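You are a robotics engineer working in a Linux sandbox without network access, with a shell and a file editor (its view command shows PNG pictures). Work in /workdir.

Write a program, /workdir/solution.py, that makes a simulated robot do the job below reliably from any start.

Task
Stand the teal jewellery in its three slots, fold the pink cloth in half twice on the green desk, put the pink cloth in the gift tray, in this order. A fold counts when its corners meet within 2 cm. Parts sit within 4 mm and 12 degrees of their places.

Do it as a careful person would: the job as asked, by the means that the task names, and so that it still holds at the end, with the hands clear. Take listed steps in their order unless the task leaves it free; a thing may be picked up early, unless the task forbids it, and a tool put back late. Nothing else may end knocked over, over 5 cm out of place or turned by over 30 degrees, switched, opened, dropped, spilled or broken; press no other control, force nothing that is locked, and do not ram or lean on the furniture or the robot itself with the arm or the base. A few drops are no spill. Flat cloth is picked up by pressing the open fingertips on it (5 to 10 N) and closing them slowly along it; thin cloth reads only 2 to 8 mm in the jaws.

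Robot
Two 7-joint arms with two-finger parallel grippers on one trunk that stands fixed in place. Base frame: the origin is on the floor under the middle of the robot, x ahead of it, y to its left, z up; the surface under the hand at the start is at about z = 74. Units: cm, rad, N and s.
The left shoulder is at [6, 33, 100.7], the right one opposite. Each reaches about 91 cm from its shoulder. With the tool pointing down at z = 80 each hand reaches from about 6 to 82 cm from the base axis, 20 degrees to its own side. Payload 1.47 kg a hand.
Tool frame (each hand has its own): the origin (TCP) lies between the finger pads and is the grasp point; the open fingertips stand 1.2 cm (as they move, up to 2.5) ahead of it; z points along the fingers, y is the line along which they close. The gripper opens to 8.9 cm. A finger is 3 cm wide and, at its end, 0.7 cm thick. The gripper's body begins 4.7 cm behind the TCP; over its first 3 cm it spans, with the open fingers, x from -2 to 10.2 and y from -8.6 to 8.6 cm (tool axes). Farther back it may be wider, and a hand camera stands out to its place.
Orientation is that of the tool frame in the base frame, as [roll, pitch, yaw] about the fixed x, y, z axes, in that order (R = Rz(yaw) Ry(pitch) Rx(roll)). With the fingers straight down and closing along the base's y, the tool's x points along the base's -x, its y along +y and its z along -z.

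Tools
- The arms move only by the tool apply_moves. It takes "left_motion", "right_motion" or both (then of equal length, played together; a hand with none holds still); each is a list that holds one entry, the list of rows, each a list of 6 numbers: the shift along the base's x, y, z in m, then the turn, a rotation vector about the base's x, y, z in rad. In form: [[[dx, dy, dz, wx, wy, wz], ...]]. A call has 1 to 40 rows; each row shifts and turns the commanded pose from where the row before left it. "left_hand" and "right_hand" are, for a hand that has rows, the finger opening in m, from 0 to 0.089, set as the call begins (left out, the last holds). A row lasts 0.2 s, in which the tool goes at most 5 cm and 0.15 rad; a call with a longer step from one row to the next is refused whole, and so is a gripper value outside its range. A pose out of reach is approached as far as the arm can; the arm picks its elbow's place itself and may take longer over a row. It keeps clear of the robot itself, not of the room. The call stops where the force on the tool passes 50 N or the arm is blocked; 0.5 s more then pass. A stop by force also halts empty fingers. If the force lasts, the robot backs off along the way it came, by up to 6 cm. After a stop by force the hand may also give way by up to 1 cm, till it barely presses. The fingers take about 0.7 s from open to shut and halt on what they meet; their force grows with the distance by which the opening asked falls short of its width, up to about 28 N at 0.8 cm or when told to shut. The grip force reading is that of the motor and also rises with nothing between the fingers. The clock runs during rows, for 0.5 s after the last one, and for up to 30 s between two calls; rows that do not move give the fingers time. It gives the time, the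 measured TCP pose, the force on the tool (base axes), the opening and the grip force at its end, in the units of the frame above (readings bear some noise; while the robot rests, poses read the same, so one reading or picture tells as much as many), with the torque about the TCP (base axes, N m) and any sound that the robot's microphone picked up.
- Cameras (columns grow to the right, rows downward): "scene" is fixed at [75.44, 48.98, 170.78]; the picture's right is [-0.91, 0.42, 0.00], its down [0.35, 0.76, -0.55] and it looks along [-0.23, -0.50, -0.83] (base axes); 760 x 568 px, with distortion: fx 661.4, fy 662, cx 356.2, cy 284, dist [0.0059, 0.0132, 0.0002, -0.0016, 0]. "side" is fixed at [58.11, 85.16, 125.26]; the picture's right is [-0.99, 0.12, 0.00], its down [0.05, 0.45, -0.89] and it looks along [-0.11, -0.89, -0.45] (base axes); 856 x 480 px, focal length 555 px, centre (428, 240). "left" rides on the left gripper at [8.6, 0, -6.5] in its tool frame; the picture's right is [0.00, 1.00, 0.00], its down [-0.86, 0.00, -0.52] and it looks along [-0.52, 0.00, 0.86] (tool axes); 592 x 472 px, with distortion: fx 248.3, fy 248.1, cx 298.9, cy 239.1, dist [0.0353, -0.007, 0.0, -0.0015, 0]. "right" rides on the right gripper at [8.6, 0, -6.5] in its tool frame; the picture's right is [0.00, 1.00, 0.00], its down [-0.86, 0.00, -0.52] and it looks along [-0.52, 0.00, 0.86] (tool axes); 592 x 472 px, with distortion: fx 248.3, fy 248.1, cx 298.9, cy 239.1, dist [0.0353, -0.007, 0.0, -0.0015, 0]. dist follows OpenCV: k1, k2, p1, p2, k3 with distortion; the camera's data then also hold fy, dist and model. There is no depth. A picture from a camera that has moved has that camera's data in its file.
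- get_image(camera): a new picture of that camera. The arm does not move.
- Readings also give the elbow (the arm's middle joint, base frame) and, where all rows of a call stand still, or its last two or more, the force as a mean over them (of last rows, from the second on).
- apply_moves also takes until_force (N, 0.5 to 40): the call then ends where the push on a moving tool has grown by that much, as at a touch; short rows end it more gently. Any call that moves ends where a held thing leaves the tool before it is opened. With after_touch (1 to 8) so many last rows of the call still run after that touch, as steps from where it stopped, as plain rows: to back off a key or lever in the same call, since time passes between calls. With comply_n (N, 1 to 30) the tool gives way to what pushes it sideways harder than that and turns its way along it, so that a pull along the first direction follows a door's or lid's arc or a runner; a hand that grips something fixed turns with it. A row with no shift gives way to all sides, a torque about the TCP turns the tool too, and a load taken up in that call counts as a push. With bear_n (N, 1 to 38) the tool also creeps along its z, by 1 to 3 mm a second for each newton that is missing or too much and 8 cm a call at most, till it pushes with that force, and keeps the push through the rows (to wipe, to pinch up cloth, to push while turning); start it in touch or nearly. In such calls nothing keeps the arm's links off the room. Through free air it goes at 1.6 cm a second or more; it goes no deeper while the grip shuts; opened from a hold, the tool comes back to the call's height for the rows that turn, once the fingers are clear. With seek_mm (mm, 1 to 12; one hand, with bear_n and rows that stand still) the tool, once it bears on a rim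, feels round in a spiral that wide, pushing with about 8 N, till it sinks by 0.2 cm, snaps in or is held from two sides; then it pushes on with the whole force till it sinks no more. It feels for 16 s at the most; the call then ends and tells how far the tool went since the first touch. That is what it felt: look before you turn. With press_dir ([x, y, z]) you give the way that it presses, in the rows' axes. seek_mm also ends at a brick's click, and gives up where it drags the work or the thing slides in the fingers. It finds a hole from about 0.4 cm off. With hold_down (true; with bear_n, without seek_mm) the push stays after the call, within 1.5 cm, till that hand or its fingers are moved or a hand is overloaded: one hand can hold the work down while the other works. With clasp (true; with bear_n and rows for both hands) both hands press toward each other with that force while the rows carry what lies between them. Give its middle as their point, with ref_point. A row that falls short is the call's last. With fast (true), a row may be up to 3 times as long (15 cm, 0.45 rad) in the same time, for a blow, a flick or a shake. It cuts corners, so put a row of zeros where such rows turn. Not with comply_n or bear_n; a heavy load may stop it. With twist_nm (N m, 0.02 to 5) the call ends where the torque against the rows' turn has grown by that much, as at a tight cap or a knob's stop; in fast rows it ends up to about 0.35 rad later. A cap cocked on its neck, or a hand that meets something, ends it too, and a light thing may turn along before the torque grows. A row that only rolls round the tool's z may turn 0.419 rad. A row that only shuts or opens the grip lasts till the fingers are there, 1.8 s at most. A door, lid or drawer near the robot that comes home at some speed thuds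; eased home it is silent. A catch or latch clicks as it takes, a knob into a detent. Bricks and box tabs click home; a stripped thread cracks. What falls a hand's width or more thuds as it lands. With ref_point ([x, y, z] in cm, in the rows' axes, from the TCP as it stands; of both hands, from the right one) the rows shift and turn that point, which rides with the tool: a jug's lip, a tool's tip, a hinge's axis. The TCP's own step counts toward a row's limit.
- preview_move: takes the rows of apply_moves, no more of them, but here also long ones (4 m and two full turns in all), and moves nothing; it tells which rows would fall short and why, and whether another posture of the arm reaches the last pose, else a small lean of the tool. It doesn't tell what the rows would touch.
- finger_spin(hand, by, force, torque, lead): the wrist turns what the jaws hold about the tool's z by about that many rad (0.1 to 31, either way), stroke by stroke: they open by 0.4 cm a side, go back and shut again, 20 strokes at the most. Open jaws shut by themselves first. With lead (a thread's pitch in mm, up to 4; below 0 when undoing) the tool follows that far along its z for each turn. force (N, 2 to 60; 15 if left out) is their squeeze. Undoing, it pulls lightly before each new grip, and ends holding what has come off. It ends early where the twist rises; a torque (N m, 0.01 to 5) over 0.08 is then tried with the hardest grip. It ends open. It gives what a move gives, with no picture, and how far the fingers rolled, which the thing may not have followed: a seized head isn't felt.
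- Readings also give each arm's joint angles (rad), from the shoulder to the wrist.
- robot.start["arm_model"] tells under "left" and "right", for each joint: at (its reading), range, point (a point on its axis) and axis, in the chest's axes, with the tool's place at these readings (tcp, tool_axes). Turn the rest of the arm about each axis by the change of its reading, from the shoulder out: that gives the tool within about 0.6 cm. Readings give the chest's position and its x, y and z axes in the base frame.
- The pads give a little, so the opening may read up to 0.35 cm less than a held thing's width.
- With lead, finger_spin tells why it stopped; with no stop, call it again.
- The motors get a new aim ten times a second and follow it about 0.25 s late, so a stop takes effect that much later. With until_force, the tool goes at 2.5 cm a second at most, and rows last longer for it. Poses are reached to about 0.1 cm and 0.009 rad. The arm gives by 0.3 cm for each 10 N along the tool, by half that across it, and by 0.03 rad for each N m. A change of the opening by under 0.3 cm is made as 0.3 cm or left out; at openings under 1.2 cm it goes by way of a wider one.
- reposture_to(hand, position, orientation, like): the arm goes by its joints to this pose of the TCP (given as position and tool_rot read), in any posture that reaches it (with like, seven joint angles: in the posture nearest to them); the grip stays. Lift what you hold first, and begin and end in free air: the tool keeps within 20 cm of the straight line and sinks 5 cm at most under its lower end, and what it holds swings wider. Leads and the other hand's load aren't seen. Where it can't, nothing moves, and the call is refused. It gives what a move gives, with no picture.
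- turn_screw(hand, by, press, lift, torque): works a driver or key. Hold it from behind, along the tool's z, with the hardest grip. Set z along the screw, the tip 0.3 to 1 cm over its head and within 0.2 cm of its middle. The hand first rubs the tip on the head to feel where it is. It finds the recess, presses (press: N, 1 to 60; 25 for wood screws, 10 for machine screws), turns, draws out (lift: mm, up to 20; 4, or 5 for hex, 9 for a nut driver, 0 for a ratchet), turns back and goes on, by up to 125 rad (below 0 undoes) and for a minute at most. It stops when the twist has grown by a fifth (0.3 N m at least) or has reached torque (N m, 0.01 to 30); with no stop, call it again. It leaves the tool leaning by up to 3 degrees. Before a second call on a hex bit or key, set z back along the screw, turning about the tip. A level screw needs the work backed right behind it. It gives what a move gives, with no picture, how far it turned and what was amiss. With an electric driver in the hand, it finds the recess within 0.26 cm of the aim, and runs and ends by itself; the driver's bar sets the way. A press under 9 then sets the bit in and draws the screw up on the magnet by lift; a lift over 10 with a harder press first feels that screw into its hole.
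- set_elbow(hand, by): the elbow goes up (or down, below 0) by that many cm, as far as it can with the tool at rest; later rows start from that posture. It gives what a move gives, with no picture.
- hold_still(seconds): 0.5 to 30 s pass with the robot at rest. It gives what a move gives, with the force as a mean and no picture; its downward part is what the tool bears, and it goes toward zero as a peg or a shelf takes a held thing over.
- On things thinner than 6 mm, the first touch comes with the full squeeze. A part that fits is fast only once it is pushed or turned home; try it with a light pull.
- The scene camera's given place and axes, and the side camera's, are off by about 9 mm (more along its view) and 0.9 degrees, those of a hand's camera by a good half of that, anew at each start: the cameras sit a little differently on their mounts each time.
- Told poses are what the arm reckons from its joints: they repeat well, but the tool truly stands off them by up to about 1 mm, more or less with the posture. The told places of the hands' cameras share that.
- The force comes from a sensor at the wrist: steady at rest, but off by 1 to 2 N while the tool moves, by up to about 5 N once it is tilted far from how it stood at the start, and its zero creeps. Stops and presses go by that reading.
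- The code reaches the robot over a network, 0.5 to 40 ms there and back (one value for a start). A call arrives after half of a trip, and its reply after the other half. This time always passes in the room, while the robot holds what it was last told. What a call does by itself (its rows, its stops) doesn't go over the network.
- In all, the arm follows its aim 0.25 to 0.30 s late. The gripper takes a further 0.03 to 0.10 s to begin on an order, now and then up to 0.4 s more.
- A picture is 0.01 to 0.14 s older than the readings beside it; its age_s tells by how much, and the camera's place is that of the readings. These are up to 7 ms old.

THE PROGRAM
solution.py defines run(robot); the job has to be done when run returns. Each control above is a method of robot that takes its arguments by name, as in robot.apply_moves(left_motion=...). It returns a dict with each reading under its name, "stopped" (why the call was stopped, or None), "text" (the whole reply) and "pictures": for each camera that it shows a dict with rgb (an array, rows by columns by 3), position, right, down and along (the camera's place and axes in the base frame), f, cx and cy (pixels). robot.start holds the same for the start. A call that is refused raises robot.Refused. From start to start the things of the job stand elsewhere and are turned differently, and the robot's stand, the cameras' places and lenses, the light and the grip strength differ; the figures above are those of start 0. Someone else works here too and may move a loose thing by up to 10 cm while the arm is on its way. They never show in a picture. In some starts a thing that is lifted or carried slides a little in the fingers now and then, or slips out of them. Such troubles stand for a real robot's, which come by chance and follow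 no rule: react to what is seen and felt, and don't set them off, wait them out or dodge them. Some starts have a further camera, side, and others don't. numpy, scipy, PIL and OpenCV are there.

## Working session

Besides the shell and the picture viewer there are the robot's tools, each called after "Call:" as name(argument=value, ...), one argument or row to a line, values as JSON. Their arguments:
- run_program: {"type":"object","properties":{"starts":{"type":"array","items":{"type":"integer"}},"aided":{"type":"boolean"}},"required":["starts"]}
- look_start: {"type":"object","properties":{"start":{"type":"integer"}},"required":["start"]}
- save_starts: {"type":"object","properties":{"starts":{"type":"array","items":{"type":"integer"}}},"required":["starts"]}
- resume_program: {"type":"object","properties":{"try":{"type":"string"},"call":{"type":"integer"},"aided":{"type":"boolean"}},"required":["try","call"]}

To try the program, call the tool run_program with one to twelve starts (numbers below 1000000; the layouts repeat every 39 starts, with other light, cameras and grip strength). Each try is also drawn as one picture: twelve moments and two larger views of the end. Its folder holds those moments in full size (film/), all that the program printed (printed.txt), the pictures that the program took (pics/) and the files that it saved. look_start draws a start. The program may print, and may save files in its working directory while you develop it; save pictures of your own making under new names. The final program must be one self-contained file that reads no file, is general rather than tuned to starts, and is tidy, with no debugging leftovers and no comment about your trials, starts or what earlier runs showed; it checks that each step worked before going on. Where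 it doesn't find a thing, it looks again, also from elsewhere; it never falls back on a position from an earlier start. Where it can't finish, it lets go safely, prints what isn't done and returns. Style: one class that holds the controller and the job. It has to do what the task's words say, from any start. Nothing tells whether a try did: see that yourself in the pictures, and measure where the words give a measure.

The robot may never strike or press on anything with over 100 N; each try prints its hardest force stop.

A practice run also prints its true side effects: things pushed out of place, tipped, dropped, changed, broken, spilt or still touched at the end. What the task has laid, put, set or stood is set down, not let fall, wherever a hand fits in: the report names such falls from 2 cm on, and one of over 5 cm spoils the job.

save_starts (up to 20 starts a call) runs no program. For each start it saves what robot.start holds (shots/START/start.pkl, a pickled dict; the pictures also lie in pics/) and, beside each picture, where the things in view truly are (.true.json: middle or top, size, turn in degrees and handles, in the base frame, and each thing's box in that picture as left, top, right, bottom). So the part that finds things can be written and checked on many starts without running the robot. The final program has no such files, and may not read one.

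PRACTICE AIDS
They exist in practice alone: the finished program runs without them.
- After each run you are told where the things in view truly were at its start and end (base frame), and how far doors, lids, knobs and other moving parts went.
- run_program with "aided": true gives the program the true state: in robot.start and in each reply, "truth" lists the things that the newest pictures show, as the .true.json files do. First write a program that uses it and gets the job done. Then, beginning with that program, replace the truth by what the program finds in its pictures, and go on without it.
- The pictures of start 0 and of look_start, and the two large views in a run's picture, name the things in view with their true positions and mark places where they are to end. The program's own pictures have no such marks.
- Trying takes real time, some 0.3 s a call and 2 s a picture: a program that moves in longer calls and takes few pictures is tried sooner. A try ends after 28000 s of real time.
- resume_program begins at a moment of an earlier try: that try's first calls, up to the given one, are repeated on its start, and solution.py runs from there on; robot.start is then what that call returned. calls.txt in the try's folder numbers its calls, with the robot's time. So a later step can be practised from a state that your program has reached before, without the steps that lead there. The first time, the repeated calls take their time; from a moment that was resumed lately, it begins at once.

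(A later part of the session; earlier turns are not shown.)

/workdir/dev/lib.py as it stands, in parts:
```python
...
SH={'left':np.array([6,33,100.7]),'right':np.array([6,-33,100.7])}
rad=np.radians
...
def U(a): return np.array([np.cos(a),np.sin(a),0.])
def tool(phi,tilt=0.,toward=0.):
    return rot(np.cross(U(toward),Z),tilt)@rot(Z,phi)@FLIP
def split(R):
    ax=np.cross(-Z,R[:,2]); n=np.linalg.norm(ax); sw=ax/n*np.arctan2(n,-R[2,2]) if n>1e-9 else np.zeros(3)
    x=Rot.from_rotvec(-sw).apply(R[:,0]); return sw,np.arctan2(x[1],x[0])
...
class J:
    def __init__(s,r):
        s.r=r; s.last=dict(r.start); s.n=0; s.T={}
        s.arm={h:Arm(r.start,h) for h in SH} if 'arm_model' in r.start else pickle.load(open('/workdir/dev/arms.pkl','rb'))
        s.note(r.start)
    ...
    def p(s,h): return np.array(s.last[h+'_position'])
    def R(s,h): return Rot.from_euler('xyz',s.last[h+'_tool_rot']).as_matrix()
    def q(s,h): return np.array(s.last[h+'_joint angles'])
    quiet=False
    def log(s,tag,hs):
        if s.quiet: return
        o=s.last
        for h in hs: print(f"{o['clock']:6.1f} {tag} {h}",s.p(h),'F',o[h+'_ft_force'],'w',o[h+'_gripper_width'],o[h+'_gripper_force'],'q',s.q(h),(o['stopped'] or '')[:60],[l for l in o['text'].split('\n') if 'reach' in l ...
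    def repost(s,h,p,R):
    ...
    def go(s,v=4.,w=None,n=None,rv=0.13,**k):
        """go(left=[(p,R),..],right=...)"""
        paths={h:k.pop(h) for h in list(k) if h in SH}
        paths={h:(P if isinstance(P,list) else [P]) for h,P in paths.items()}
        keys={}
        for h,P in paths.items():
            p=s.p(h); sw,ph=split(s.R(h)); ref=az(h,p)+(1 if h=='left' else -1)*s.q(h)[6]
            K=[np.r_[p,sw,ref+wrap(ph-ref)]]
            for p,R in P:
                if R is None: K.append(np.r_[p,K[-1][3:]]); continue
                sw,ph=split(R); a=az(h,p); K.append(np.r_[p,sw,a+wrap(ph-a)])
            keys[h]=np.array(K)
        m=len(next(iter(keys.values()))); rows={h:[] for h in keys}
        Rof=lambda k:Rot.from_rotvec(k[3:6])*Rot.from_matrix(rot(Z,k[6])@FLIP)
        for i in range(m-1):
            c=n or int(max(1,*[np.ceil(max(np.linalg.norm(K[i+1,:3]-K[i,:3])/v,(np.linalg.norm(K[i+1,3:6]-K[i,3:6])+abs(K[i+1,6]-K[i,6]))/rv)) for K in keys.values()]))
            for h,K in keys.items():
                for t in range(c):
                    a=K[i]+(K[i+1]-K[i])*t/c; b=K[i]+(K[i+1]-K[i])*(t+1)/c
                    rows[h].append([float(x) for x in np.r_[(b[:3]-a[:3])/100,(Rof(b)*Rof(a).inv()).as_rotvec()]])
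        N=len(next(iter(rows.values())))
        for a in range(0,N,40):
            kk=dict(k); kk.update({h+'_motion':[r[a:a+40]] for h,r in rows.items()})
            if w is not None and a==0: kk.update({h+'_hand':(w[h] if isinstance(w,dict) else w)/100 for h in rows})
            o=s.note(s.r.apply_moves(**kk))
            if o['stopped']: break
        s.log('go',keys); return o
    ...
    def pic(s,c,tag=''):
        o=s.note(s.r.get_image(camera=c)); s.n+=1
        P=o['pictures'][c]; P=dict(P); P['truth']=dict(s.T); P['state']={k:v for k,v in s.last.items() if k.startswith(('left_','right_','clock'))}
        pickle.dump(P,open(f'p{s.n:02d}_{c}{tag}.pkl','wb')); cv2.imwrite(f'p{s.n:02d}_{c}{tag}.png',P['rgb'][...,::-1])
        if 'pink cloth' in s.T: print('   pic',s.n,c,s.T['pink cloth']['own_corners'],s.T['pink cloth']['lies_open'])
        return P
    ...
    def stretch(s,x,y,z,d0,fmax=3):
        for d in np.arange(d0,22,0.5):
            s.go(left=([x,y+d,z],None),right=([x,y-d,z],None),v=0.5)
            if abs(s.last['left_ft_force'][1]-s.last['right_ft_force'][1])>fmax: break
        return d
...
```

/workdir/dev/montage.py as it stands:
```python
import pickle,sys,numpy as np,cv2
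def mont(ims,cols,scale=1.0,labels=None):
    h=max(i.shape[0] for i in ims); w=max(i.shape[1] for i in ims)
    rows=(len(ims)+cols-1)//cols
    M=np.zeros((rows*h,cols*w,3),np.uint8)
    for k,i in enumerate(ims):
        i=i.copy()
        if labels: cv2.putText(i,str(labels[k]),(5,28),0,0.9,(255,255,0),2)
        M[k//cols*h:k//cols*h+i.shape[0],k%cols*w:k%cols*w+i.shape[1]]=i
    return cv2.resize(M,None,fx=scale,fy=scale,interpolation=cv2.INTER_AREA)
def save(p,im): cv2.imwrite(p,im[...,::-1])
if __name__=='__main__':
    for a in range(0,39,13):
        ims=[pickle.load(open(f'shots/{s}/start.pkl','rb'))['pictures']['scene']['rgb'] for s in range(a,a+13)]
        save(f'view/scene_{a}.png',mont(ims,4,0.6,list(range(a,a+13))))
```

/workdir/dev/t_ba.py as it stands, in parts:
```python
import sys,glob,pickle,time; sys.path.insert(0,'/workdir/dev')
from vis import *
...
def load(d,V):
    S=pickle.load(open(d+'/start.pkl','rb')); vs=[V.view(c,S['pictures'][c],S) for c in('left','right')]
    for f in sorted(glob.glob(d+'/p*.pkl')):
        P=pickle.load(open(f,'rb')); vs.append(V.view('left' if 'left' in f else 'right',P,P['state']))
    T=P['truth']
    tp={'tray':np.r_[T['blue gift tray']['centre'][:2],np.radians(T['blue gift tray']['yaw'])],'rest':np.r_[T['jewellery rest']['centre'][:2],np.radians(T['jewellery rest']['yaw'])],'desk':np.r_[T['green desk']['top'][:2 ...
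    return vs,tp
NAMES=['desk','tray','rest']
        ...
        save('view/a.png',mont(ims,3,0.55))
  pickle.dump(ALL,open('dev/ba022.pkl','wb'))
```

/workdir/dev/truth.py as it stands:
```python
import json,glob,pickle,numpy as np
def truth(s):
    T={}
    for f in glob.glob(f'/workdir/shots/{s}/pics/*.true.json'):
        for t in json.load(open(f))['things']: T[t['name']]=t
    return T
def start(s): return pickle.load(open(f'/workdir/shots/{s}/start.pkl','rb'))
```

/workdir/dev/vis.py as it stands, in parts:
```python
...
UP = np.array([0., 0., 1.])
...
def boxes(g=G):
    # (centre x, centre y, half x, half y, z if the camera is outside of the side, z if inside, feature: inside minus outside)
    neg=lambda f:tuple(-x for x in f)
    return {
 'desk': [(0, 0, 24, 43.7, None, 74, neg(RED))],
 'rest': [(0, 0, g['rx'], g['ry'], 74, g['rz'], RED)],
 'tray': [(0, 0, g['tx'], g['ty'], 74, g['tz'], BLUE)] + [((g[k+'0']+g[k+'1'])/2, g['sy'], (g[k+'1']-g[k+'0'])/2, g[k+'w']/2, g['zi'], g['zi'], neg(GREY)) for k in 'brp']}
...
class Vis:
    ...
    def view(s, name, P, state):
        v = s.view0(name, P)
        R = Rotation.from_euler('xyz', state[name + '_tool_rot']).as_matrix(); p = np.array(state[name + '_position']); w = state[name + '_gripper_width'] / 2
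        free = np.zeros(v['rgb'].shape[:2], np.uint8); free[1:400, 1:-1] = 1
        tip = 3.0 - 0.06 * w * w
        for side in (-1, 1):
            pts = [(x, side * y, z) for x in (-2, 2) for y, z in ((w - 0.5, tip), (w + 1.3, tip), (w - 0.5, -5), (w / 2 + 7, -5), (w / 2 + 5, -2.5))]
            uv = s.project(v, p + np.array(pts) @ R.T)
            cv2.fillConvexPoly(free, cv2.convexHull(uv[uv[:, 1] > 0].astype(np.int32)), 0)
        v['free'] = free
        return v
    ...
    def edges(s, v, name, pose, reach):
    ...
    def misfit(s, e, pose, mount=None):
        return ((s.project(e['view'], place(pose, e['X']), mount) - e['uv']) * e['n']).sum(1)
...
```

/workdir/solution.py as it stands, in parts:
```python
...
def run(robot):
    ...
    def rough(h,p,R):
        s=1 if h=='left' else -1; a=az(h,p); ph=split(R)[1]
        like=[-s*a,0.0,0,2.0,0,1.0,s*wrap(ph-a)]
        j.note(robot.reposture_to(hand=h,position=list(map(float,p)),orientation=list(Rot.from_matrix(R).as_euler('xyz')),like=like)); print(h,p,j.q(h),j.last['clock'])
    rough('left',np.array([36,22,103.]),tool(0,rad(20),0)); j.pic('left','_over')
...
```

View /workdir/view/a.png

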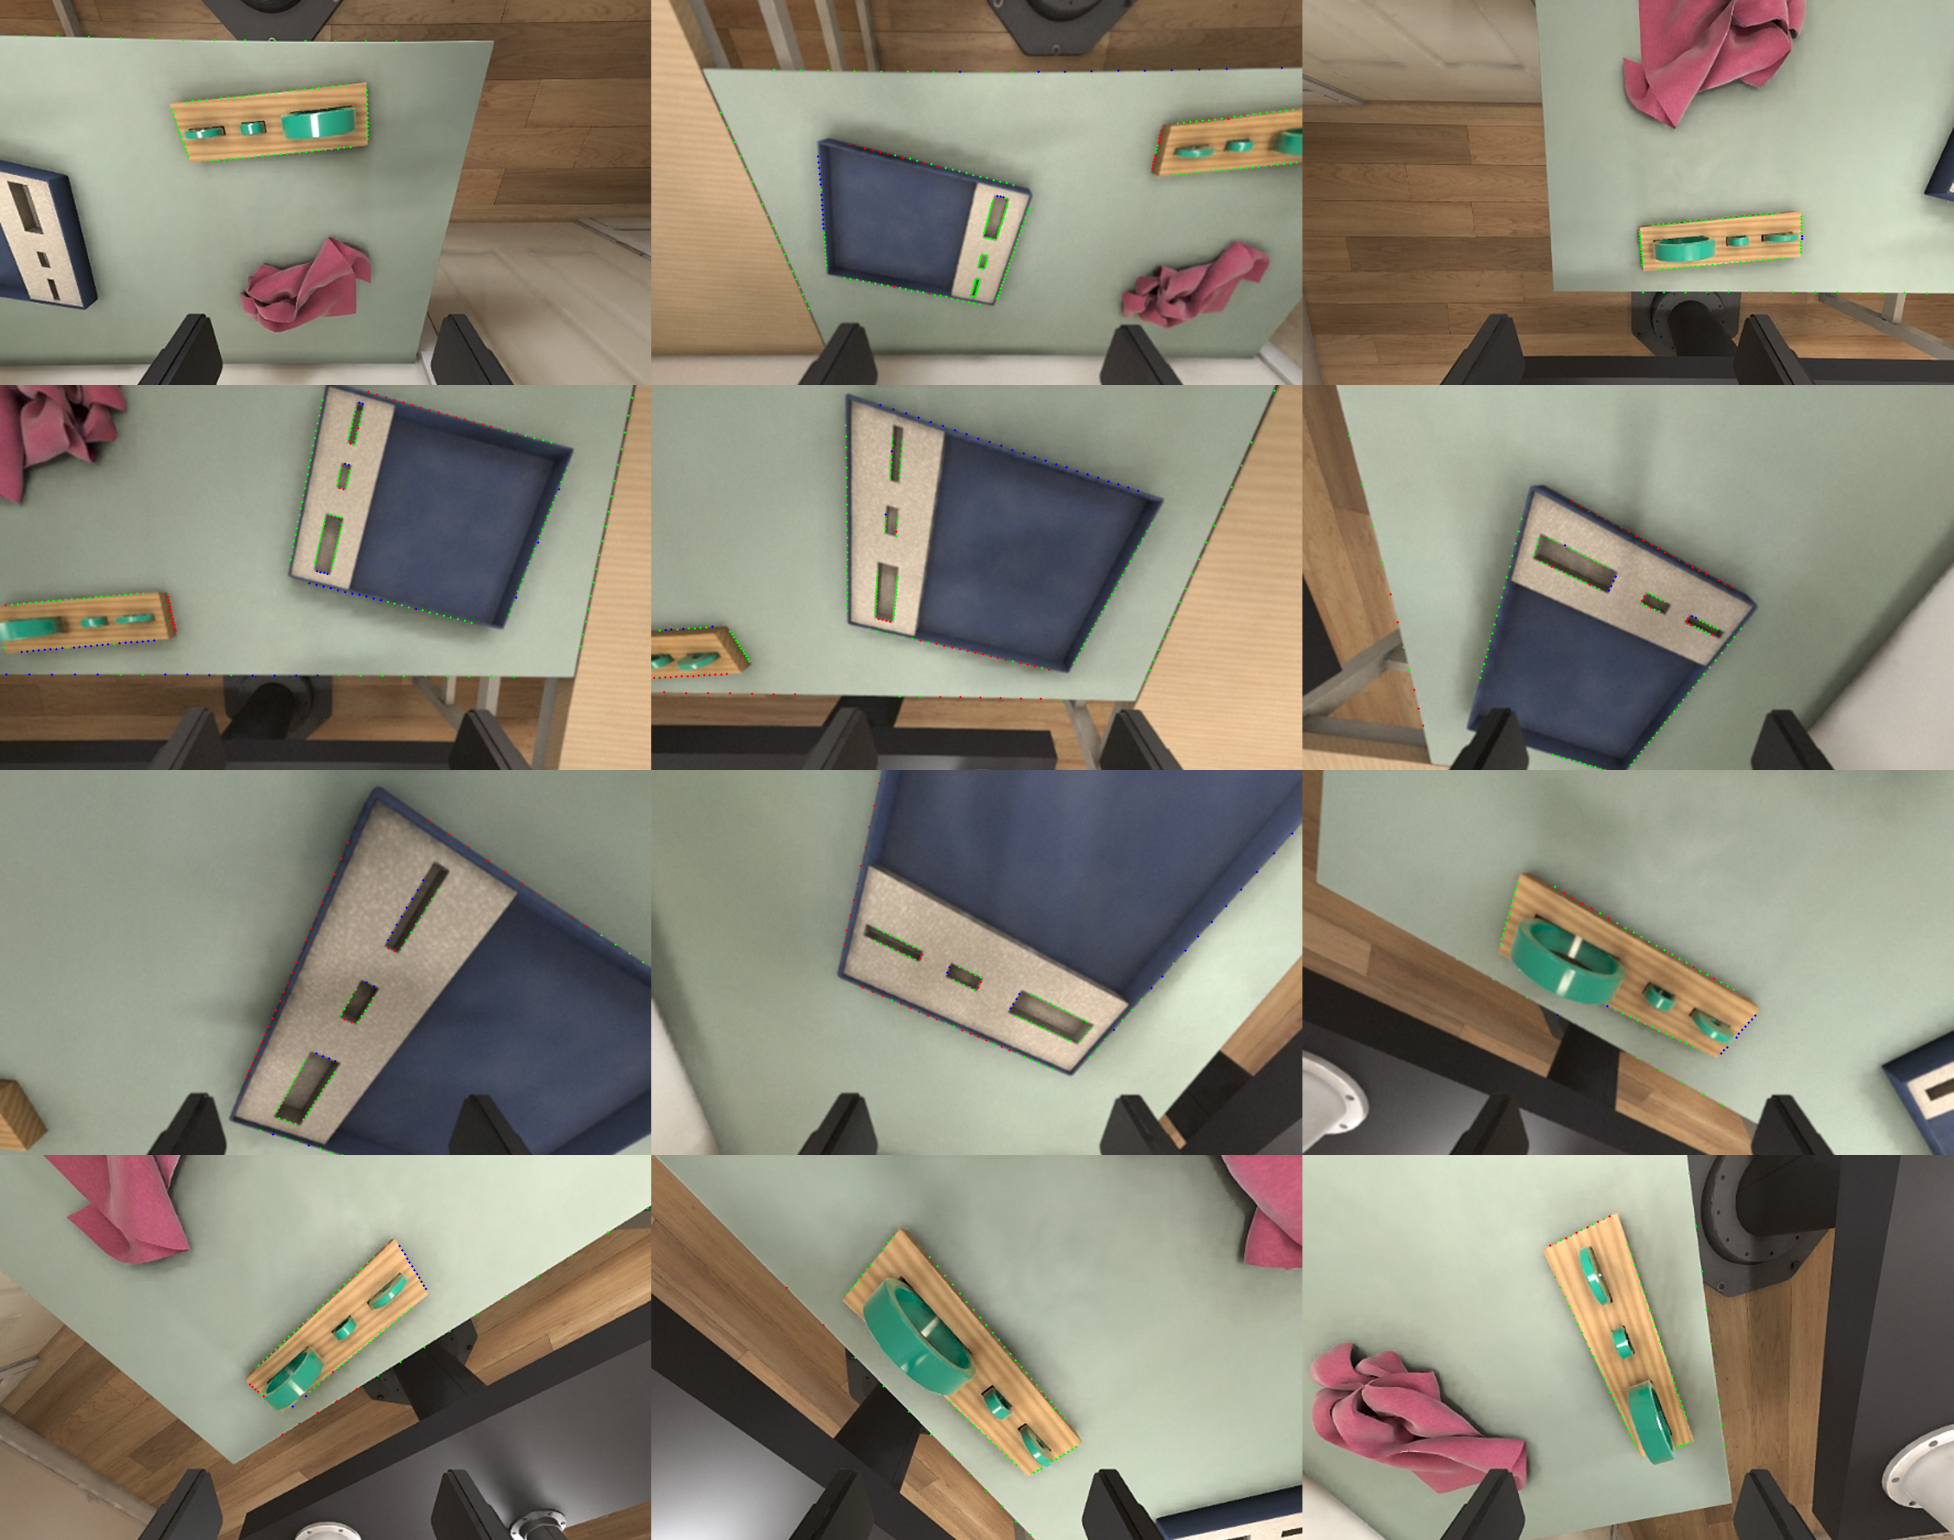

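```bash
cd /workdir; sed -i 's/(0, 0, 24, 43.7, None/(0, 0, 25, 44.7, None/' dev/vis.py; python3 dev/t_ba.py | cut -c1-200; cat > dev/t_geo.py <<'E'
import sys; sys.path.insert(0,'/workdir/dev')
from t_ba import *
ALL=pickle.load(open('dev/ba022.pkl','rb'))
rows={}
for d,(mount,poses,tp) in ALL.items():
    V=Vis(); vs,_=load(d,V); V.mount=mount
    for v in vs:
        for n in NAMES:
            e=V.edges(v,n,poses[n],0.3)
            if len(e['X'])<8: continue
            m=V.misfit(e,poses[n]); O=e['O']
            e2=dict(e); e2['X']=e['X']+0.01*O[:,3:6]; dn=(V.misfit(e2,poses[n])-m)/0.01
            e2['X']=e['X']+0.01*UP; dz=(V.misfit(e2,poses[n])-m)/0.01
            for o,a,b,c in zip(O,m,dn,dz): rows.setdefault((n,int(o[9]),int(o[10]),int(o[12])),[]).append((a,b,c))
for k,r in sorted(rows.items()):
    r=np.array(r)
    x=least_squares(lambda x:r[:,0]+r[:,1]*x[0]+r[:,2]*x[1]+x[2],[0,0,0],loss='cauchy',f_scale=0.5).x
    x2=least_squares(lambda x:r[:,0]+r[:,1]*x[0]+r[:,2]*x[1],[0,0],loss='cauchy',f_scale=0.5).x
    print(k,len(r),'out,dz,px',np.round(x,3),np.round(x2,3))
E
python3 dev/t_geo.py
```

```text
runs/022_start1 24 5.4s mad 0.37 [ 0.02  0.01 -0.33 -0.28  0.16  0.18] [ 0.    0.48 -1.98  0.12  0.64 -0.39] [-0.07 -0.12 -0.07] [-0.08 -0.16 -0.29] [-0.05  0.02 -0.4 ]
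runs/022_start11 27 5.4s mad 0.35 [ 0.   -0.37 -0.54 -0.14  0.01  0.41] [-0.1   0.4  -0.59 -0.08  0.46 -0.05] [ 0.03 -0.02 -0.05] [-0.04 -0.11 -0.35] [-0.01  0.08  0.25]
runs/022_start14 22 4.5s mad 0.33 [ 0.59 -0.15 -0.35 -0.11  0.34  0.57] [ 0.38  0.06 -1.1  -0.37 -0.11 -0.38] [-0.04  0.04 -0.07] [-0.01 -0.01  0.21] [-0.12  0.04  0.23]
runs/022_start18 24 4.5s mad 0.32 [-0.4  -0.12 -0.21 -0.45  0.32 -0.37] [-0.22 -0.39  0.67  0.02  0.14  0.2 ] [ 0.1  -0.05 -0.05] [ 0.13 -0.04  0.19] [ 0.07 -0.03 -0.37]
runs/022_start22 22 4.1s mad 0.29 [-0.13  0.03 -0.05 -0.18 -0.37  0.12] [-0.08 -0.4  -0.6  -0.34  0.36  0.33] [ 0.08 -0.07 -0.02] [-0.1  -0.08  0.09] [-0.01  0.06 -0.29]
runs/022_start24 26 5.0s mad 0.33 [ 0.7  -0.01 -0.14 -0.22  0.43  0.11] [-0.45  0.02  0.14  0.42 -0.01 -0.04] [0.11 0.08 0.04] [0.09 0.16 0.19] [0.02 0.01 0.38]
runs/022_start25 21 5.1s mad 0.26 [ 0.13  0.07 -1.2  -0.18  0.49  0.21] [-0.79 -0.12 -0.57  0.29 -0.55 -0.21] [ 0.09  0.09 -0.05] [-0.08  0.02  0.06] [-0.06  0.11  0.12]
runs/022_start28 24 4.4s mad 0.29 [ 0.21 -0.31  0.19  0.12  0.39  0.06] [-0.01  0.05 -0.59 -0.41 -0.1  -0.07] [ 0.08 -0.06  0.02] [ 0.11 -0.05  0.19] [-0.01 -0.02 -0.13]
runs/022_start3 26 5.9s mad 0.43 [ 0.24  0.38 -0.34  0.05 -0.29 -0.1 ] [-0.3   0.17  0.37 -0.67 -0.28 -0.27] [ 0.03 -0.11 -0.14] [-0.04 -0.03  0.32] [-0.01 -0.01 -0.54]
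runs/022_start35 25 4.0s mad 0.36 [ 0.28  0.27 -0.15  0.03 -0.85 -0.48] [-0.14 -0.27 -0.35  0.49 -0.14  0.18] [0.05 0.01 0.05] [ 0.01  0.08 -0.14] [-0.1  -0.03  0.24]
runs/022_start38 26 5.0s mad 0.39 [ 0.65  0.09 -0.29 -0.15 -0.51  0.22] [-0.28  0.31 -1.5  -0.04 -0.11 -0.22] [ 0.11 -0.05  0.04] [-0.02  0.02  0.43] [ 0.03 -0.16 -0.05]
runs/022_start9 23 5.6s mad 0.28 [ 0.53  0.29  0.04  0.2  -0.23  0.87] [-0.03 -0.24 -0.27 -0.3  -0.05  0.04] [ 0.04 -0.05 -0.04] [-0.04 -0.02  0.38] [-0.08  0.08  0.22]
('desk', 0, 0, 1) 397 out,dz,px [-0.14  0.03 -0.37] [-0.14 -0.04]
('desk', 0, 1, 1) 875 out,dz,px [ 0.01  0.03 -0.2 ] [-0.01  0.01]
('desk', 0, 2, 1) 1344 out,dz,px [-0.01 -0.06  0.14] [ 0.01 -0.05]
('desk', 0, 3, 1) 754 out,dz,px [-0.02 -0.04  0.38] [ 0. -0.]
('rest', 0, 0, 0) 506 out,dz,px [-0.03  0.12  0.25] [0.   0.11]
('rest', 0, 0, 1) 749 out,dz,px [-0.03 -0.02  0.5 ] [0.01 0.03]
('rest', 0, 1, 0) 1124 out,dz,px [ 0.05 -0.01 -0.63] [-0.01  0.04]
('rest', 0, 1, 1) 984 out,dz,px [-0.01  0.    0.16] [0.01 0.02]
('rest', 0, 2, 0) 109 out,dz,px [-0.04  0.58  0.38] [0.01 0.57]
('rest', 0, 2, 1) 669 out,dz,px [ 0.01  0.01 -0.02] [0.01 0.  ]
('rest', 0, 3, 0) 880 out,dz,px [ 0.02  0.06 -0.25] [-0.01  0.08]
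('rest', 0, 3, 1) 1230 out,dz,px [-0.02 -0.05  0.34] [ 0.02 -0.04]
('tray', 0, 0, 0) 184 out,dz,px [-0.01  0.23  0.1 ] [0.   0.23]
('tray', 0, 0, 1) 1312 out,dz,px [-0.03  0.02  0.04] [-0.02  0.02]
('tray', 0, 1, 0) 679 out,dz,px [-0.13  0.13  0.03] [-0.13  0.13]
('tray', 0, 1, 1) 1151 out,dz,px [-0.12 -0.01  0.91] [-0.06  0.06]
('tray', 0, 2, 0) 425 out,dz,px [-0.02  0.2   0.08] [-0.01  0.19]
('tray', 0, 2, 1) 1162 out,dz,px [ 0.    0.04 -0.03] [-0.    0.04]
('tray', 0, 3, 0) 454 out,dz,px [ 0.09  0.07 -0.62] [0.03 0.1 ]
('tray', 0, 3, 1) 852 out,dz,px [0.02 0.01 0.14] [0.03 0.03]
('tray', 1, 0, 1) 306 out,dz,px [ 0.15 -0.11 -0.3 ] [ 0.12 -0.11]
('tray', 1, 1, 1) 1020 out,dz,px [ 0.05 -0.1  -0.19] [ 0.03 -0.11]
('tray', 1, 2, 1) 302 out,dz,px [ 0.07 -0.1  -0.08] [ 0.06 -0.1 ]
('tray', 1, 3, 1) 987 out,dz,px [ 0.   -0.1  -0.25] [-0.02 -0.1 ]
('tray', 2, 0, 1) 140 out,dz,px [ 0.28 -0.1  -0.33] [ 0.24 -0.11]
('tray', 2, 1, 1) 375 out,dz,px [ 0.04 -0.08 -0.05] [ 0.04 -0.08]
('tray', 2, 2, 1) 146 out,dz,px [-0.2  -0.11  0.15] [-0.19 -0.11]
('tray', 2, 3, 1) 375 out,dz,px [-0.01 -0.08 -0.23] [-0.03 -0.07]
('tray', 3, 0, 1) 82 out,dz,px [ 0.31 -0.   -0.46] [ 0.26 -0.02]
('tray', 3, 1, 1) 586 out,dz,px [ 0.05 -0.07 -0.1 ] [ 0.04 -0.07]
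('tray', 3, 2, 1) 144 out,dz,px [-0.2  -0.08  0.13] [-0.19 -0.09]
('tray', 3, 3, 1) 578 out,dz,px [-0.03 -0.07 -0.1 ] [-0.04 -0.07]
```

```bash
cd /workdir; sed -i 's/^G = dict.*/G = dict(zi=76.48, sy=9.93, b0=-8.86, b1=-2.18, bw=2.12, r0=0.79, r1=3.34, rw=1.12, p0=5.39, p1=9.26, pw=0.81, tx=10.3, ty=13.95, tz=76.8, rx=10.5, ry=3., rz=76.)/' dev/vis.py; python3 dev/t_ba.py | cut -c1-200 | head -4;  python3 dev/t_geo.py | grep tray
cat > dev/t_plan.py <<'E'
import sys; sys.path.insert(0,'/workdir/dev')
from lib import *
from truth import *
def margin(h,p,R):
    d=SH[h]-(p-24.7*R[:,2]); a=d@R[:,2]
    return 64.8-np.hypot(np.linalg.norm(d-a*R[:,2])-7.6,a)
HAND=np.array([(x,y,z) for x,y,z in [(11.3,2,-10.3),(11.3,-2,-10.3),(11.3,2,-6.3),(11.3,-2,-6.3),(-5.5,3,-8),(-5.5,-3,-8),(-5.5,3,-13),(-5.5,-3,-13),(0,7,-4),(0,-7,-4)]]+[(5.3*np.cos(a),5.3*np.sin(a),z) for a in np.arange(0,6.2,np.pi/4) for z in(-10,-13,-16,-19,-22)])
def room(p,R,cx):
    P=p+HAND@R.T
    return (np.where((P[:,2]>93)&(P[:,2]<99),cx+19.3,cx+25)-P[:,0]).min()
for s in range(39):
    T=truth(s); t=T['blue gift tray']; a=rad(t['yaw']); tc=np.array(t['centre']); cx=T['green desk']['top'][0]
    b=rad(T['jewellery rest']['yaw']); line=f'{s:2d} front {cx-25:.0f} tray yaw {t["yaw"]:5.0f}'; 
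    for n,off in(('bangle',-5.5),('ring',2.07),('pendant',7.33)):
        c=np.array(T['teal resin '+n]['centre']); S=tc+off*U(a)+9.93*U(a+np.pi/2); S[2]=c[2]+0.5
        def best(c,ax,t,rm):
            o=[]
            for ph in(ax,ax+np.pi):
                R=tool(ph,rad(t),ph); p=c-3*R[:,2]
                o.append(min([min(margin('right',p+[0,0,dz],R),room(p+[0,0,dz],R,cx) if rm else 99) for dz in(0,3)]))
            return max(o)
        m=[(best(c,b,t,0),best(S,a,t,1)) for t in range(0,45,5)]
        ok=[i for i,x in enumerate(m) if min(x)>1]
        if ok: line+=f' | {n[0]} {ok[0]*5:2d}           '
        else: line+=f' | {n[0]} XX {max(x[0] for x in m):4.1f} {max(x[1] for x in m):4.1f} '
    print(line)
E
python3 dev/t_plan.py
```

```text
runs/022_start1 24 2.4s mad 0.30 [ 0.01  0.05 -0.31 -0.21  0.19  0.22] [-0.01  0.43 -1.97  0.07  0.64 -0.42] [-0.07 -0.12 -0.06] [-0.08 -0.13 -0.22] [-0.06  0.02 -0.4 ]
runs/022_start11 27 2.4s mad 0.32 [-0.01 -0.35 -0.54 -0.11  0.04  0.43] [-0.09  0.37 -0.55 -0.12  0.44 -0.06] [ 0.02  0.   -0.05] [-0.03 -0.09 -0.24] [-0.01  0.08  0.25]
runs/022_start14 22 2.1s mad 0.26 [ 0.59 -0.16 -0.35 -0.11  0.35  0.55] [ 0.36  0.02 -1.06 -0.42 -0.09 -0.34] [-0.03  0.05 -0.06] [-0.02 -0.01  0.22] [-0.12  0.04  0.25]
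runs/022_start18 24 2.4s mad 0.25 [-0.4  -0.13 -0.21 -0.46  0.32 -0.4 ] [-0.22 -0.46  0.69 -0.08  0.13  0.19] [ 0.11 -0.03 -0.05] [ 0.12 -0.03  0.28] [ 0.07 -0.03 -0.34]
('tray', 0, 0, 0) 214 out,dz,px [ 0.01  0.22 -0.06] [0.   0.22]
('tray', 0, 0, 1) 1311 out,dz,px [-0.02 -0.02  0.04] [-0.01 -0.01]
('tray', 0, 1, 0) 723 out,dz,px [-0.04  0.16 -0.11] [-0.05  0.17]
('tray', 0, 1, 1) 1153 out,dz,px [-0.07 -0.06  0.98] [0.   0.01]
('tray', 0, 2, 0) 423 out,dz,px [-0.    0.14 -0.14] [-0.02  0.15]
('tray', 0, 2, 1) 1159 out,dz,px [ 0.    0.   -0.06] [-0. -0.]
('tray', 0, 3, 0) 458 out,dz,px [ 0.11  0.11 -0.45] [0.07 0.13]
('tray', 0, 3, 1) 849 out,dz,px [ 0.07 -0.02  0.11] [ 0.07 -0.01]
('tray', 1, 0, 1) 309 out,dz,px [ 0.02 -0.04 -0.13] [ 0.01 -0.04]
('tray', 1, 1, 1) 1031 out,dz,px [ 0.02 -0.03 -0.19] [ 0.01 -0.04]
('tray', 1, 2, 1) 301 out,dz,px [ 0.02 -0.01 -0.23] [-0.   -0.02]
('tray', 1, 3, 1) 1001 out,dz,px [ 0.02 -0.04 -0.34] [-0.02 -0.04]
('tray', 2, 0, 1) 150 out,dz,px [ 0.04 -0.04 -0.11] [ 0.03 -0.04]
('tray', 2, 1, 1) 375 out,dz,px [ 0.02 -0.01 -0.07] [ 0.01 -0.01]
('tray', 2, 2, 1) 153 out,dz,px [-0.01 -0.04 -0.09] [-0.02 -0.04]
('tray', 2, 3, 1) 374 out,dz,px [ 0.   -0.02 -0.25] [-0.03 -0.02]
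('tray', 3, 0, 1) 140 out,dz,px [ 0.12  0.01 -0.31] [ 0.1  -0.01]
('tray', 3, 1, 1) 587 out,dz,px [ 0.03 -0.02 -0.12] [ 0.02 -0.02]
('tray', 3, 2, 1) 152 out,dz,px [-0.01 -0.02 -0.07] [-0.02 -0.01]
('tray', 3, 3, 1) 584 out,dz,px [-0.01 -0.01 -0.12] [-0.02 -0.01]
 0 front 40 tray yaw   -33 | b  0            | r  0            | p 30           
 1 front 40 tray yaw  -151 | b  0            | r  0            | p  0           
 2 front 35 tray yaw   175 | b  0            | r  0            | p  0           
 3 front 30 tray yaw   -14 | b  0            | r  0            | p  0           
 4 front 30 tray yaw    21 | b  0            | r  0            | p  0           
 5 front 40 tray yaw    92 | b  0            | r  0            | p  0           
 6 front 40 tray yaw   155 | b  5            | r  0            | p  0           
 7 front 35 tray yaw    28 | b  5            | r  0            | p  0           
 8 front 35 tray yaw   -46 | b  5            | r  0            | p 30           
 9 front 50 tray yaw    50 | b 10            | r  0            | p  0           
10 front 35 tray yaw  -178 | b  0            | r  0            | p  0           
11 front 25 tray yaw  -137 | b 35            | r  0            | p  0           
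12 front 35 tray yaw     7 | b  0            | r  0            | p  0           
13 front 50 tray yaw     0 | b 35            | r 15            | p  5           
14 front 40 tray yaw   -48 | b 10            | r 20            | p XX 13.2  0.1 
15 front 30 tray yaw   -89 | b  0            | r  0            | p  0           
16 front 30 tray yaw   147 | b  0            | r  0            | p  0           
17 front 35 tray yaw    78 | b  0            | r  0            | p  0           
18 front 40 tray yaw  -112 | b  0            | r  0            | p  0           
19 front 35 tray yaw  -141 | b  0            | r  0            | p  0           
20 front 35 tray yaw   153 | b  5            | r  0            | p  0           
21 front 35 tray yaw    59 | b 10            | r  0            | p  0           
22 front 50 tray yaw    76 | b 20            | r  5            | p  0           
23 front 35 tray yaw    90 | b  0            | r  0            | p  0           
24 front 35 tray yaw    18 | b  0            | r  0            | p  0           
25 front 30 tray yaw   107 | b  0            | r  0            | p  0           
26 front 30 tray yaw   -14 | b  0            | r  0            | p  0           
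27 front 25 tray yaw    -8 | b  0            | r  0            | p  0           
28 front 35 tray yaw   -87 | b  0            | r  0            | p  0           
29 front 35 tray yaw  -165 | b  0            | r  0            | p  0           
30 front 30 tray yaw  -149 | b  0            | r  0            | p  0           
31 front 35 tray yaw    -7 | b  0            | r  0            | p  0           
32 front 40 tray yaw   136 | b  0            | r  0            | p  0           
33 front 35 tray yaw  -121 | b 15            | r  0            | p  0           
34 front 40 tray yaw   -45 | b  0            | r  0            | p  0           
35 front 45 tray yaw    21 | b 30            | r 15            | p 10           
36 front 40 tray yaw   135 | b  0            | r  0            | p  0           
37 front 40 tray yaw   -18 | b  0            | r  0            | p  0           
38 front 25 tray yaw    74 | b  0            | r  0            | p  0           
```

```bash
cd /workdir; cat > dev/part_head.py <<'E'
"""Stand the jewellery in its slots, fold the cloth twice and lay it in the gift tray.

Lengths are in cm and angles in rad, in the base frame unless said otherwise.
The pose of a thing on the desk is (x, y, yaw).
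"""
import cv2
import numpy as np
from scipy.ndimage import gaussian_filter1d
from scipy.optimize import least_squares, minimize
from scipy.spatial.transform import Rotation

UP = np.array([0.0, 0.0, 1.0])

# The robot.
SIDE = {"left": 1, "right": -1}
SHOULDER = {"left": np.array([6, 33, 100.7]), "right": np.array([6, -33, 100.7])}
HOME = {"left": np.array([34, 40, 104.0]), "right": np.array([34, -38, 104.0])}
OPEN = 8.9
TIP = 2.5  # from the TCP to the tips of nearly shut fingers
FINGER = 1.5  # half of a finger's width
HAND_HULL = np.array(
    [(11.3, y, z) for y in (-2, 2) for z in (-10.3, -6.3)]
    + [(-5.5, y, z) for y in (-3, 3) for z in (-13, -8)]
    + [(0, y, -4) for y in (-8, 8)]
    + [(5.3 * np.cos(a), 5.3 * np.sin(a), z) for a in np.arange(8) * np.pi / 4 for z in (-10, -14, -18, -22)]
)
MOUNT_SPREAD = np.array([0.35, 0.35, 0.7, 0.006, 0.006, 0.006])

# The things, each in its own frame but with heights above the floor.
DESK_Z, REST_Z, INSERT_Z, RIM_Z = 74.0, 76.0, 76.42, 76.8
DESK_HALF, REST_HALF, TRAY_HALF = (25.0, 44.7), (10.5, 3.0), (10.3, 14.0)
SLOT_Y = 9.95
PIECES = {
    "pendant": dict(radius=2.0, width=0.7, stand=(7.4, 0, 76.7), slot=7.38, slot_half=(1.98, 0.41)),
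    "ring": dict(radius=1.3, width=1.0, stand=(2.1, 0, 76.5), slot=2.08, slot_half=(1.29, 0.56)),
    "bangle": dict(radius=3.8, width=2.0, stand=(-5.3, 0, 78.2), slot=-5.52, slot_half=(3.35, 1.06)),
}

# Outlines: centre, half size, height of a side seen from without and from within, colour step inward.
REDDER, BLUER, DARKER = np.array([1, -1, 0]), np.array([0, -1, 1]), -np.ones(3) / 3
OUTLINES = {
    "desk": [((0, 0), DESK_HALF, None, DESK_Z, -REDDER)],
    "rest": [((0, 0), REST_HALF, DESK_Z + 0.1, REST_Z, REDDER)],
    "tray": [((0, 0), TRAY_HALF, DESK_Z + 0.15, RIM_Z, BLUER)]
    + [((p["slot"], SLOT_Y), p["slot_half"], INSERT_Z, INSERT_Z, DARKER) for p in PIECES.values()],
}

# Looks from above: the height of the plane, then patches of centre, half size and colour.
GREEN = (150, 155, 136)
LOOKS = {
    "rest": (75.5, [((0, 0), (12.5, 5), GREEN), ((0, 0), REST_HALF, (185, 148, 100))]),
    "tray": (INSERT_Z, [((0, 0), (12, 15.7), GREEN), ((0, 0), TRAY_HALF, (78, 85, 105)),
                        ((0, SLOT_Y), (9.9, 3.7), (205, 192, 170))]
             + [((p["slot"], SLOT_Y), p["slot_half"], (120, 110, 98)) for p in PIECES.values()]),
}


def unit(angle):
    return np.array([np.cos(angle), np.sin(angle), 0.0])


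def heading(vector):
    return np.arctan2(vector[1], vector[0])


def wrap(angle):
    return (angle + np.pi) % (2 * np.pi) - np.pi


def turn(rotvec):
    return Rotation.from_rotvec(rotvec).as_matrix()


def at(point, z):
    return np.array([point[0], point[1], z], float)


def place(pose, points):
    """From a thing's frame to the base frame."""
    return np.asarray(points, float) @ turn(UP * pose[2]).T + at(pose, 0)


def unplace(pose, points):
    """From the base frame to a thing's frame."""
    return (np.asarray(points, float) - at(pose, 0)) @ turn(UP * pose[2])


def tool(facing, tilt=0.0, toward=None):
    """Tool axes with the camera on the side `facing` and the fingers swung by `tilt` in the direction `toward`."""
    swing = np.cross(unit(facing if toward is None else toward), UP) * tilt
    return turn(swing) @ turn(UP * facing) @ np.diag([1.0, -1, -1])


def swing_and_facing(axes):
    swing = np.cross(-UP, axes[:, 2])
    size = np.linalg.norm(swing) + 1e-12
    swing *= np.arctan2(size, -axes[2, 2]) / size
    return swing, heading(turn(-swing) @ axes[:, 0])


def bearing(hand, point):
    return heading(point[:2] - SHOULDER[hand][:2])


def spare_reach(hand, position, axes):
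    """How much farther the arm could stretch."""
    to_shoulder = SHOULDER[hand] - (position - 24.7 * axes[:, 2])
    along = to_shoulder @ axes[:, 2]
    return 64.8 - np.hypot(np.linalg.norm(to_shoulder - along * axes[:, 2]) - 7.6, along)


def shades(rgb):
    """Redness, blueness and brightness, of which the first two hardly change with the light."""
    red, green, blue = np.moveaxis(np.log(np.asarray(rgb, np.float32) + 5), -1, 0)
    return np.stack([red - green, blue - green, green / 4], -1)


def grow(mask, pixels):
    disc = cv2.getStructuringElement(cv2.MORPH_ELLIPSE, (2 * abs(pixels) + 1,) * 2)
    return (cv2.dilate if pixels > 0 else cv2.erode)(mask.astype(np.uint8), disc) > 0


class Job:
    def __init__(self, robot):
        self.robot = robot
        self.now = dict(robot.start)
        self.mount = {hand: np.zeros(6) for hand in SIDE}
        self.pose = {}
        self.origin = {}
        self.todo = ["stand the jewellery in its slots", "fold the cloth twice", "put the cloth in the tray"]

E
cat > dev/part_motion.py <<'E'
    # ---------------------------------------------------------------- motion

    def call(self, control, **arguments):
        reply = getattr(self.robot, control)(**arguments)
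        self.now.update(reply)
        return reply

    def position(self, hand):
        return np.array(self.now[hand + "_position"], float)

    def axes(self, hand):
        return Rotation.from_euler("xyz", self.now[hand + "_tool_rot"]).as_matrix()

    def opening(self, hand):
        return self.now[hand + "_gripper_width"]

    def force(self, hand):
        return np.array(self.now[hand + "_ft_force"], float)

    def spare_room(self, position, axes):
        """How far the hand stays from the wall behind the desk and from the sill that stands out of it."""
        if "desk" not in self.pose:
            return np.full(np.shape(position)[:-1], np.inf)
        hull = position[..., None, :] + HAND_HULL @ np.swapaxes(axes, -1, -2)
        wall = self.pose["desk"][0] + DESK_HALF[0] - np.interp(hull[..., 2], [89, 93], [0.3, 6])
        return (wall - hull[..., 0]).min(-1)

    def spare(self, hand, position, axes):
        return min(spare_reach(hand, position, axes), self.spare_room(position, axes))

    def waypoints(self, hand, path):
        """A path as rows of position, swing and facing, turning so that the wrist stays within its range."""
        position, (swing, facing) = self.position(hand), swing_and_facing(self.axes(hand))
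        wound = bearing(hand, position) + SIDE[hand] * self.now[hand + "_joint angles"][6]
        keys = [np.r_[position, swing, wound + wrap(facing - wound)]]
        for position, axes in path:
            if axes is None:
                keys.append(np.r_[position, keys[-1][3:]])
            else:
                swing, facing = swing_and_facing(axes)
                straight = bearing(hand, position)
                keys.append(np.r_[position, swing, straight + wrap(facing - straight)])
        return np.array(keys)

    def rows(self, paths, step):
        """Rows of equal number for the hands, bent away from the wall where they would come too near it."""
        keys = {hand: self.waypoints(hand, path) for hand, path in paths.items()}
        rows = {hand: [] for hand in paths}
        for leg in range(len(next(iter(paths.values())))):
            count = max(max(np.linalg.norm(k[leg + 1, :3] - k[leg, :3]) / step,
                            np.linalg.norm(k[leg + 1, 3:] - k[leg, 3:]) / 0.13) for k in keys.values())
            count = max(int(np.ceil(count)), 1)
            while True:
                steps = {}
                for hand, k in keys.items():
                    line = np.linspace(k[leg], k[leg + 1], count + 1)
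                    turns = Rotation.from_rotvec(line[:, 3:6]) * Rotation.from_rotvec(line[:, 6:] * UP)
                    first = 1 if leg == 0 else 0
                    spare = self.spare_room(line[:, :3], turns.as_matrix() * [1, -1, -1])
                    line[first:, 0] += np.minimum(spare[first:] - 0.7, 0)
                    steps[hand] = np.c_[np.diff(line[:, :3], axis=0) / 100, (turns[1:] * turns[:-1].inv()).as_rotvec()]
                if all(np.linalg.norm(s.reshape(-1, 2, 3), axis=2).max(0) @ [0, 1] < 0.148
                       and np.linalg.norm(s[:, :3], axis=1).max() < 0.049 for s in steps.values()) or count > 200:
                    break
                count += 1
            for hand in rows:
                rows[hand] += steps[hand].tolist()
        return rows

    def move(self, paths, step=4.5, width=None, **options):
        """Move hands along paths of (position, axes or None); true if nothing stopped them."""
        rows = self.rows(paths, step)
        for first in range(0, len(next(iter(rows.values()))), 40):
            arguments = dict(options)
            for hand in rows:
                arguments[hand + "_motion"] = [rows[hand][first:first + 40]]
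                if width is not None:
                    arguments[hand + "_hand"] = width / 100
            if self.call("apply_moves", **arguments)["stopped"]:
                return False
        return True

    def go(self, hand, *path, **options):
        return self.move({hand: path}, **options)

    def shift(self, hand, by, **options):
        return self.go(hand, (self.position(hand) + by, None), **options)

    def grip(self, hands, width, rows=3, **options):
        for hand in hands:
            options.update({hand + "_motion": [[[0.0] * 6] * rows], hand + "_hand": width / 100})
        self.call("apply_moves", **options)

    def arrived(self, hand, position, within=0.5):
        return np.linalg.norm(self.position(hand) - position) < within

    def travel(self, goals, height=None, **options):
        """Bring hands to (position, axes) by way of a safe height, or of the higher end."""
        paths = {}
        for hand, (position, axes) in goals.items():
            here = self.position(hand)
            floor = max(here[2], position[2]) if height is None else height
            paths[hand] = [(at(here, max(here[2], min(floor, 90))), None),
                           (at(position, max(position[2], min(floor, 90))), axes), (position, axes)]
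        self.move(paths, **options)
        return all(self.arrived(hand, goal[0]) for hand, goal in goals.items())

    def unwind(self, hand, position, axes):
        """Go by the joints to a pose in free air, in the posture with the elbow up and no twist in the arm."""
        straight, side = bearing(hand, position), SIDE[hand]
        like = [-side * straight, 0, 0, 2, 0, 1, side * wrap(swing_and_facing(axes)[1] - straight)]
        try:
            self.call("reposture_to", hand=hand, position=position.tolist(), like=like,
                      orientation=Rotation.from_matrix(axes).as_euler("xyz").tolist())
        except self.robot.Refused:
            self.go(hand, (position, axes))

    def twisted(self, hand):
        joints = self.now[hand + "_joint angles"]
        return abs(joints[2]) > 0.8 or abs(joints[4]) > 1.5 or joints[5] < 0

    def go_home(self, *hands):
        self.travel({hand: (HOME[hand], tool(0)) for hand in hands})
        for hand in hands:
            if self.twisted(hand) or not self.arrived(hand, HOME[hand]):
                self.unwind(hand, HOME[hand], tool(0))

    def viewpoint(self, hand, target, facing, distance):
        """A pose whose fingers point at the target from that distance, as upright as reach and room allow."""
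        toward = bearing(hand, target)
        options = [tool(facing, tilt, toward) for tilt in np.radians(np.arange(0, 51, 5))]
        axes = max(options, key=lambda a: min(self.spare(hand, target - distance * a[:, 2], a), 2.5))
        return target - distance * axes[:, 2], axes

E
cat > dev/part_vision.py <<'E'
    # -------------------------------------------------------------- pictures

    def picture(self, hand):
        return self.view(hand, self.call("get_image", camera=hand)["pictures"][hand])

    def view(self, hand, shot):
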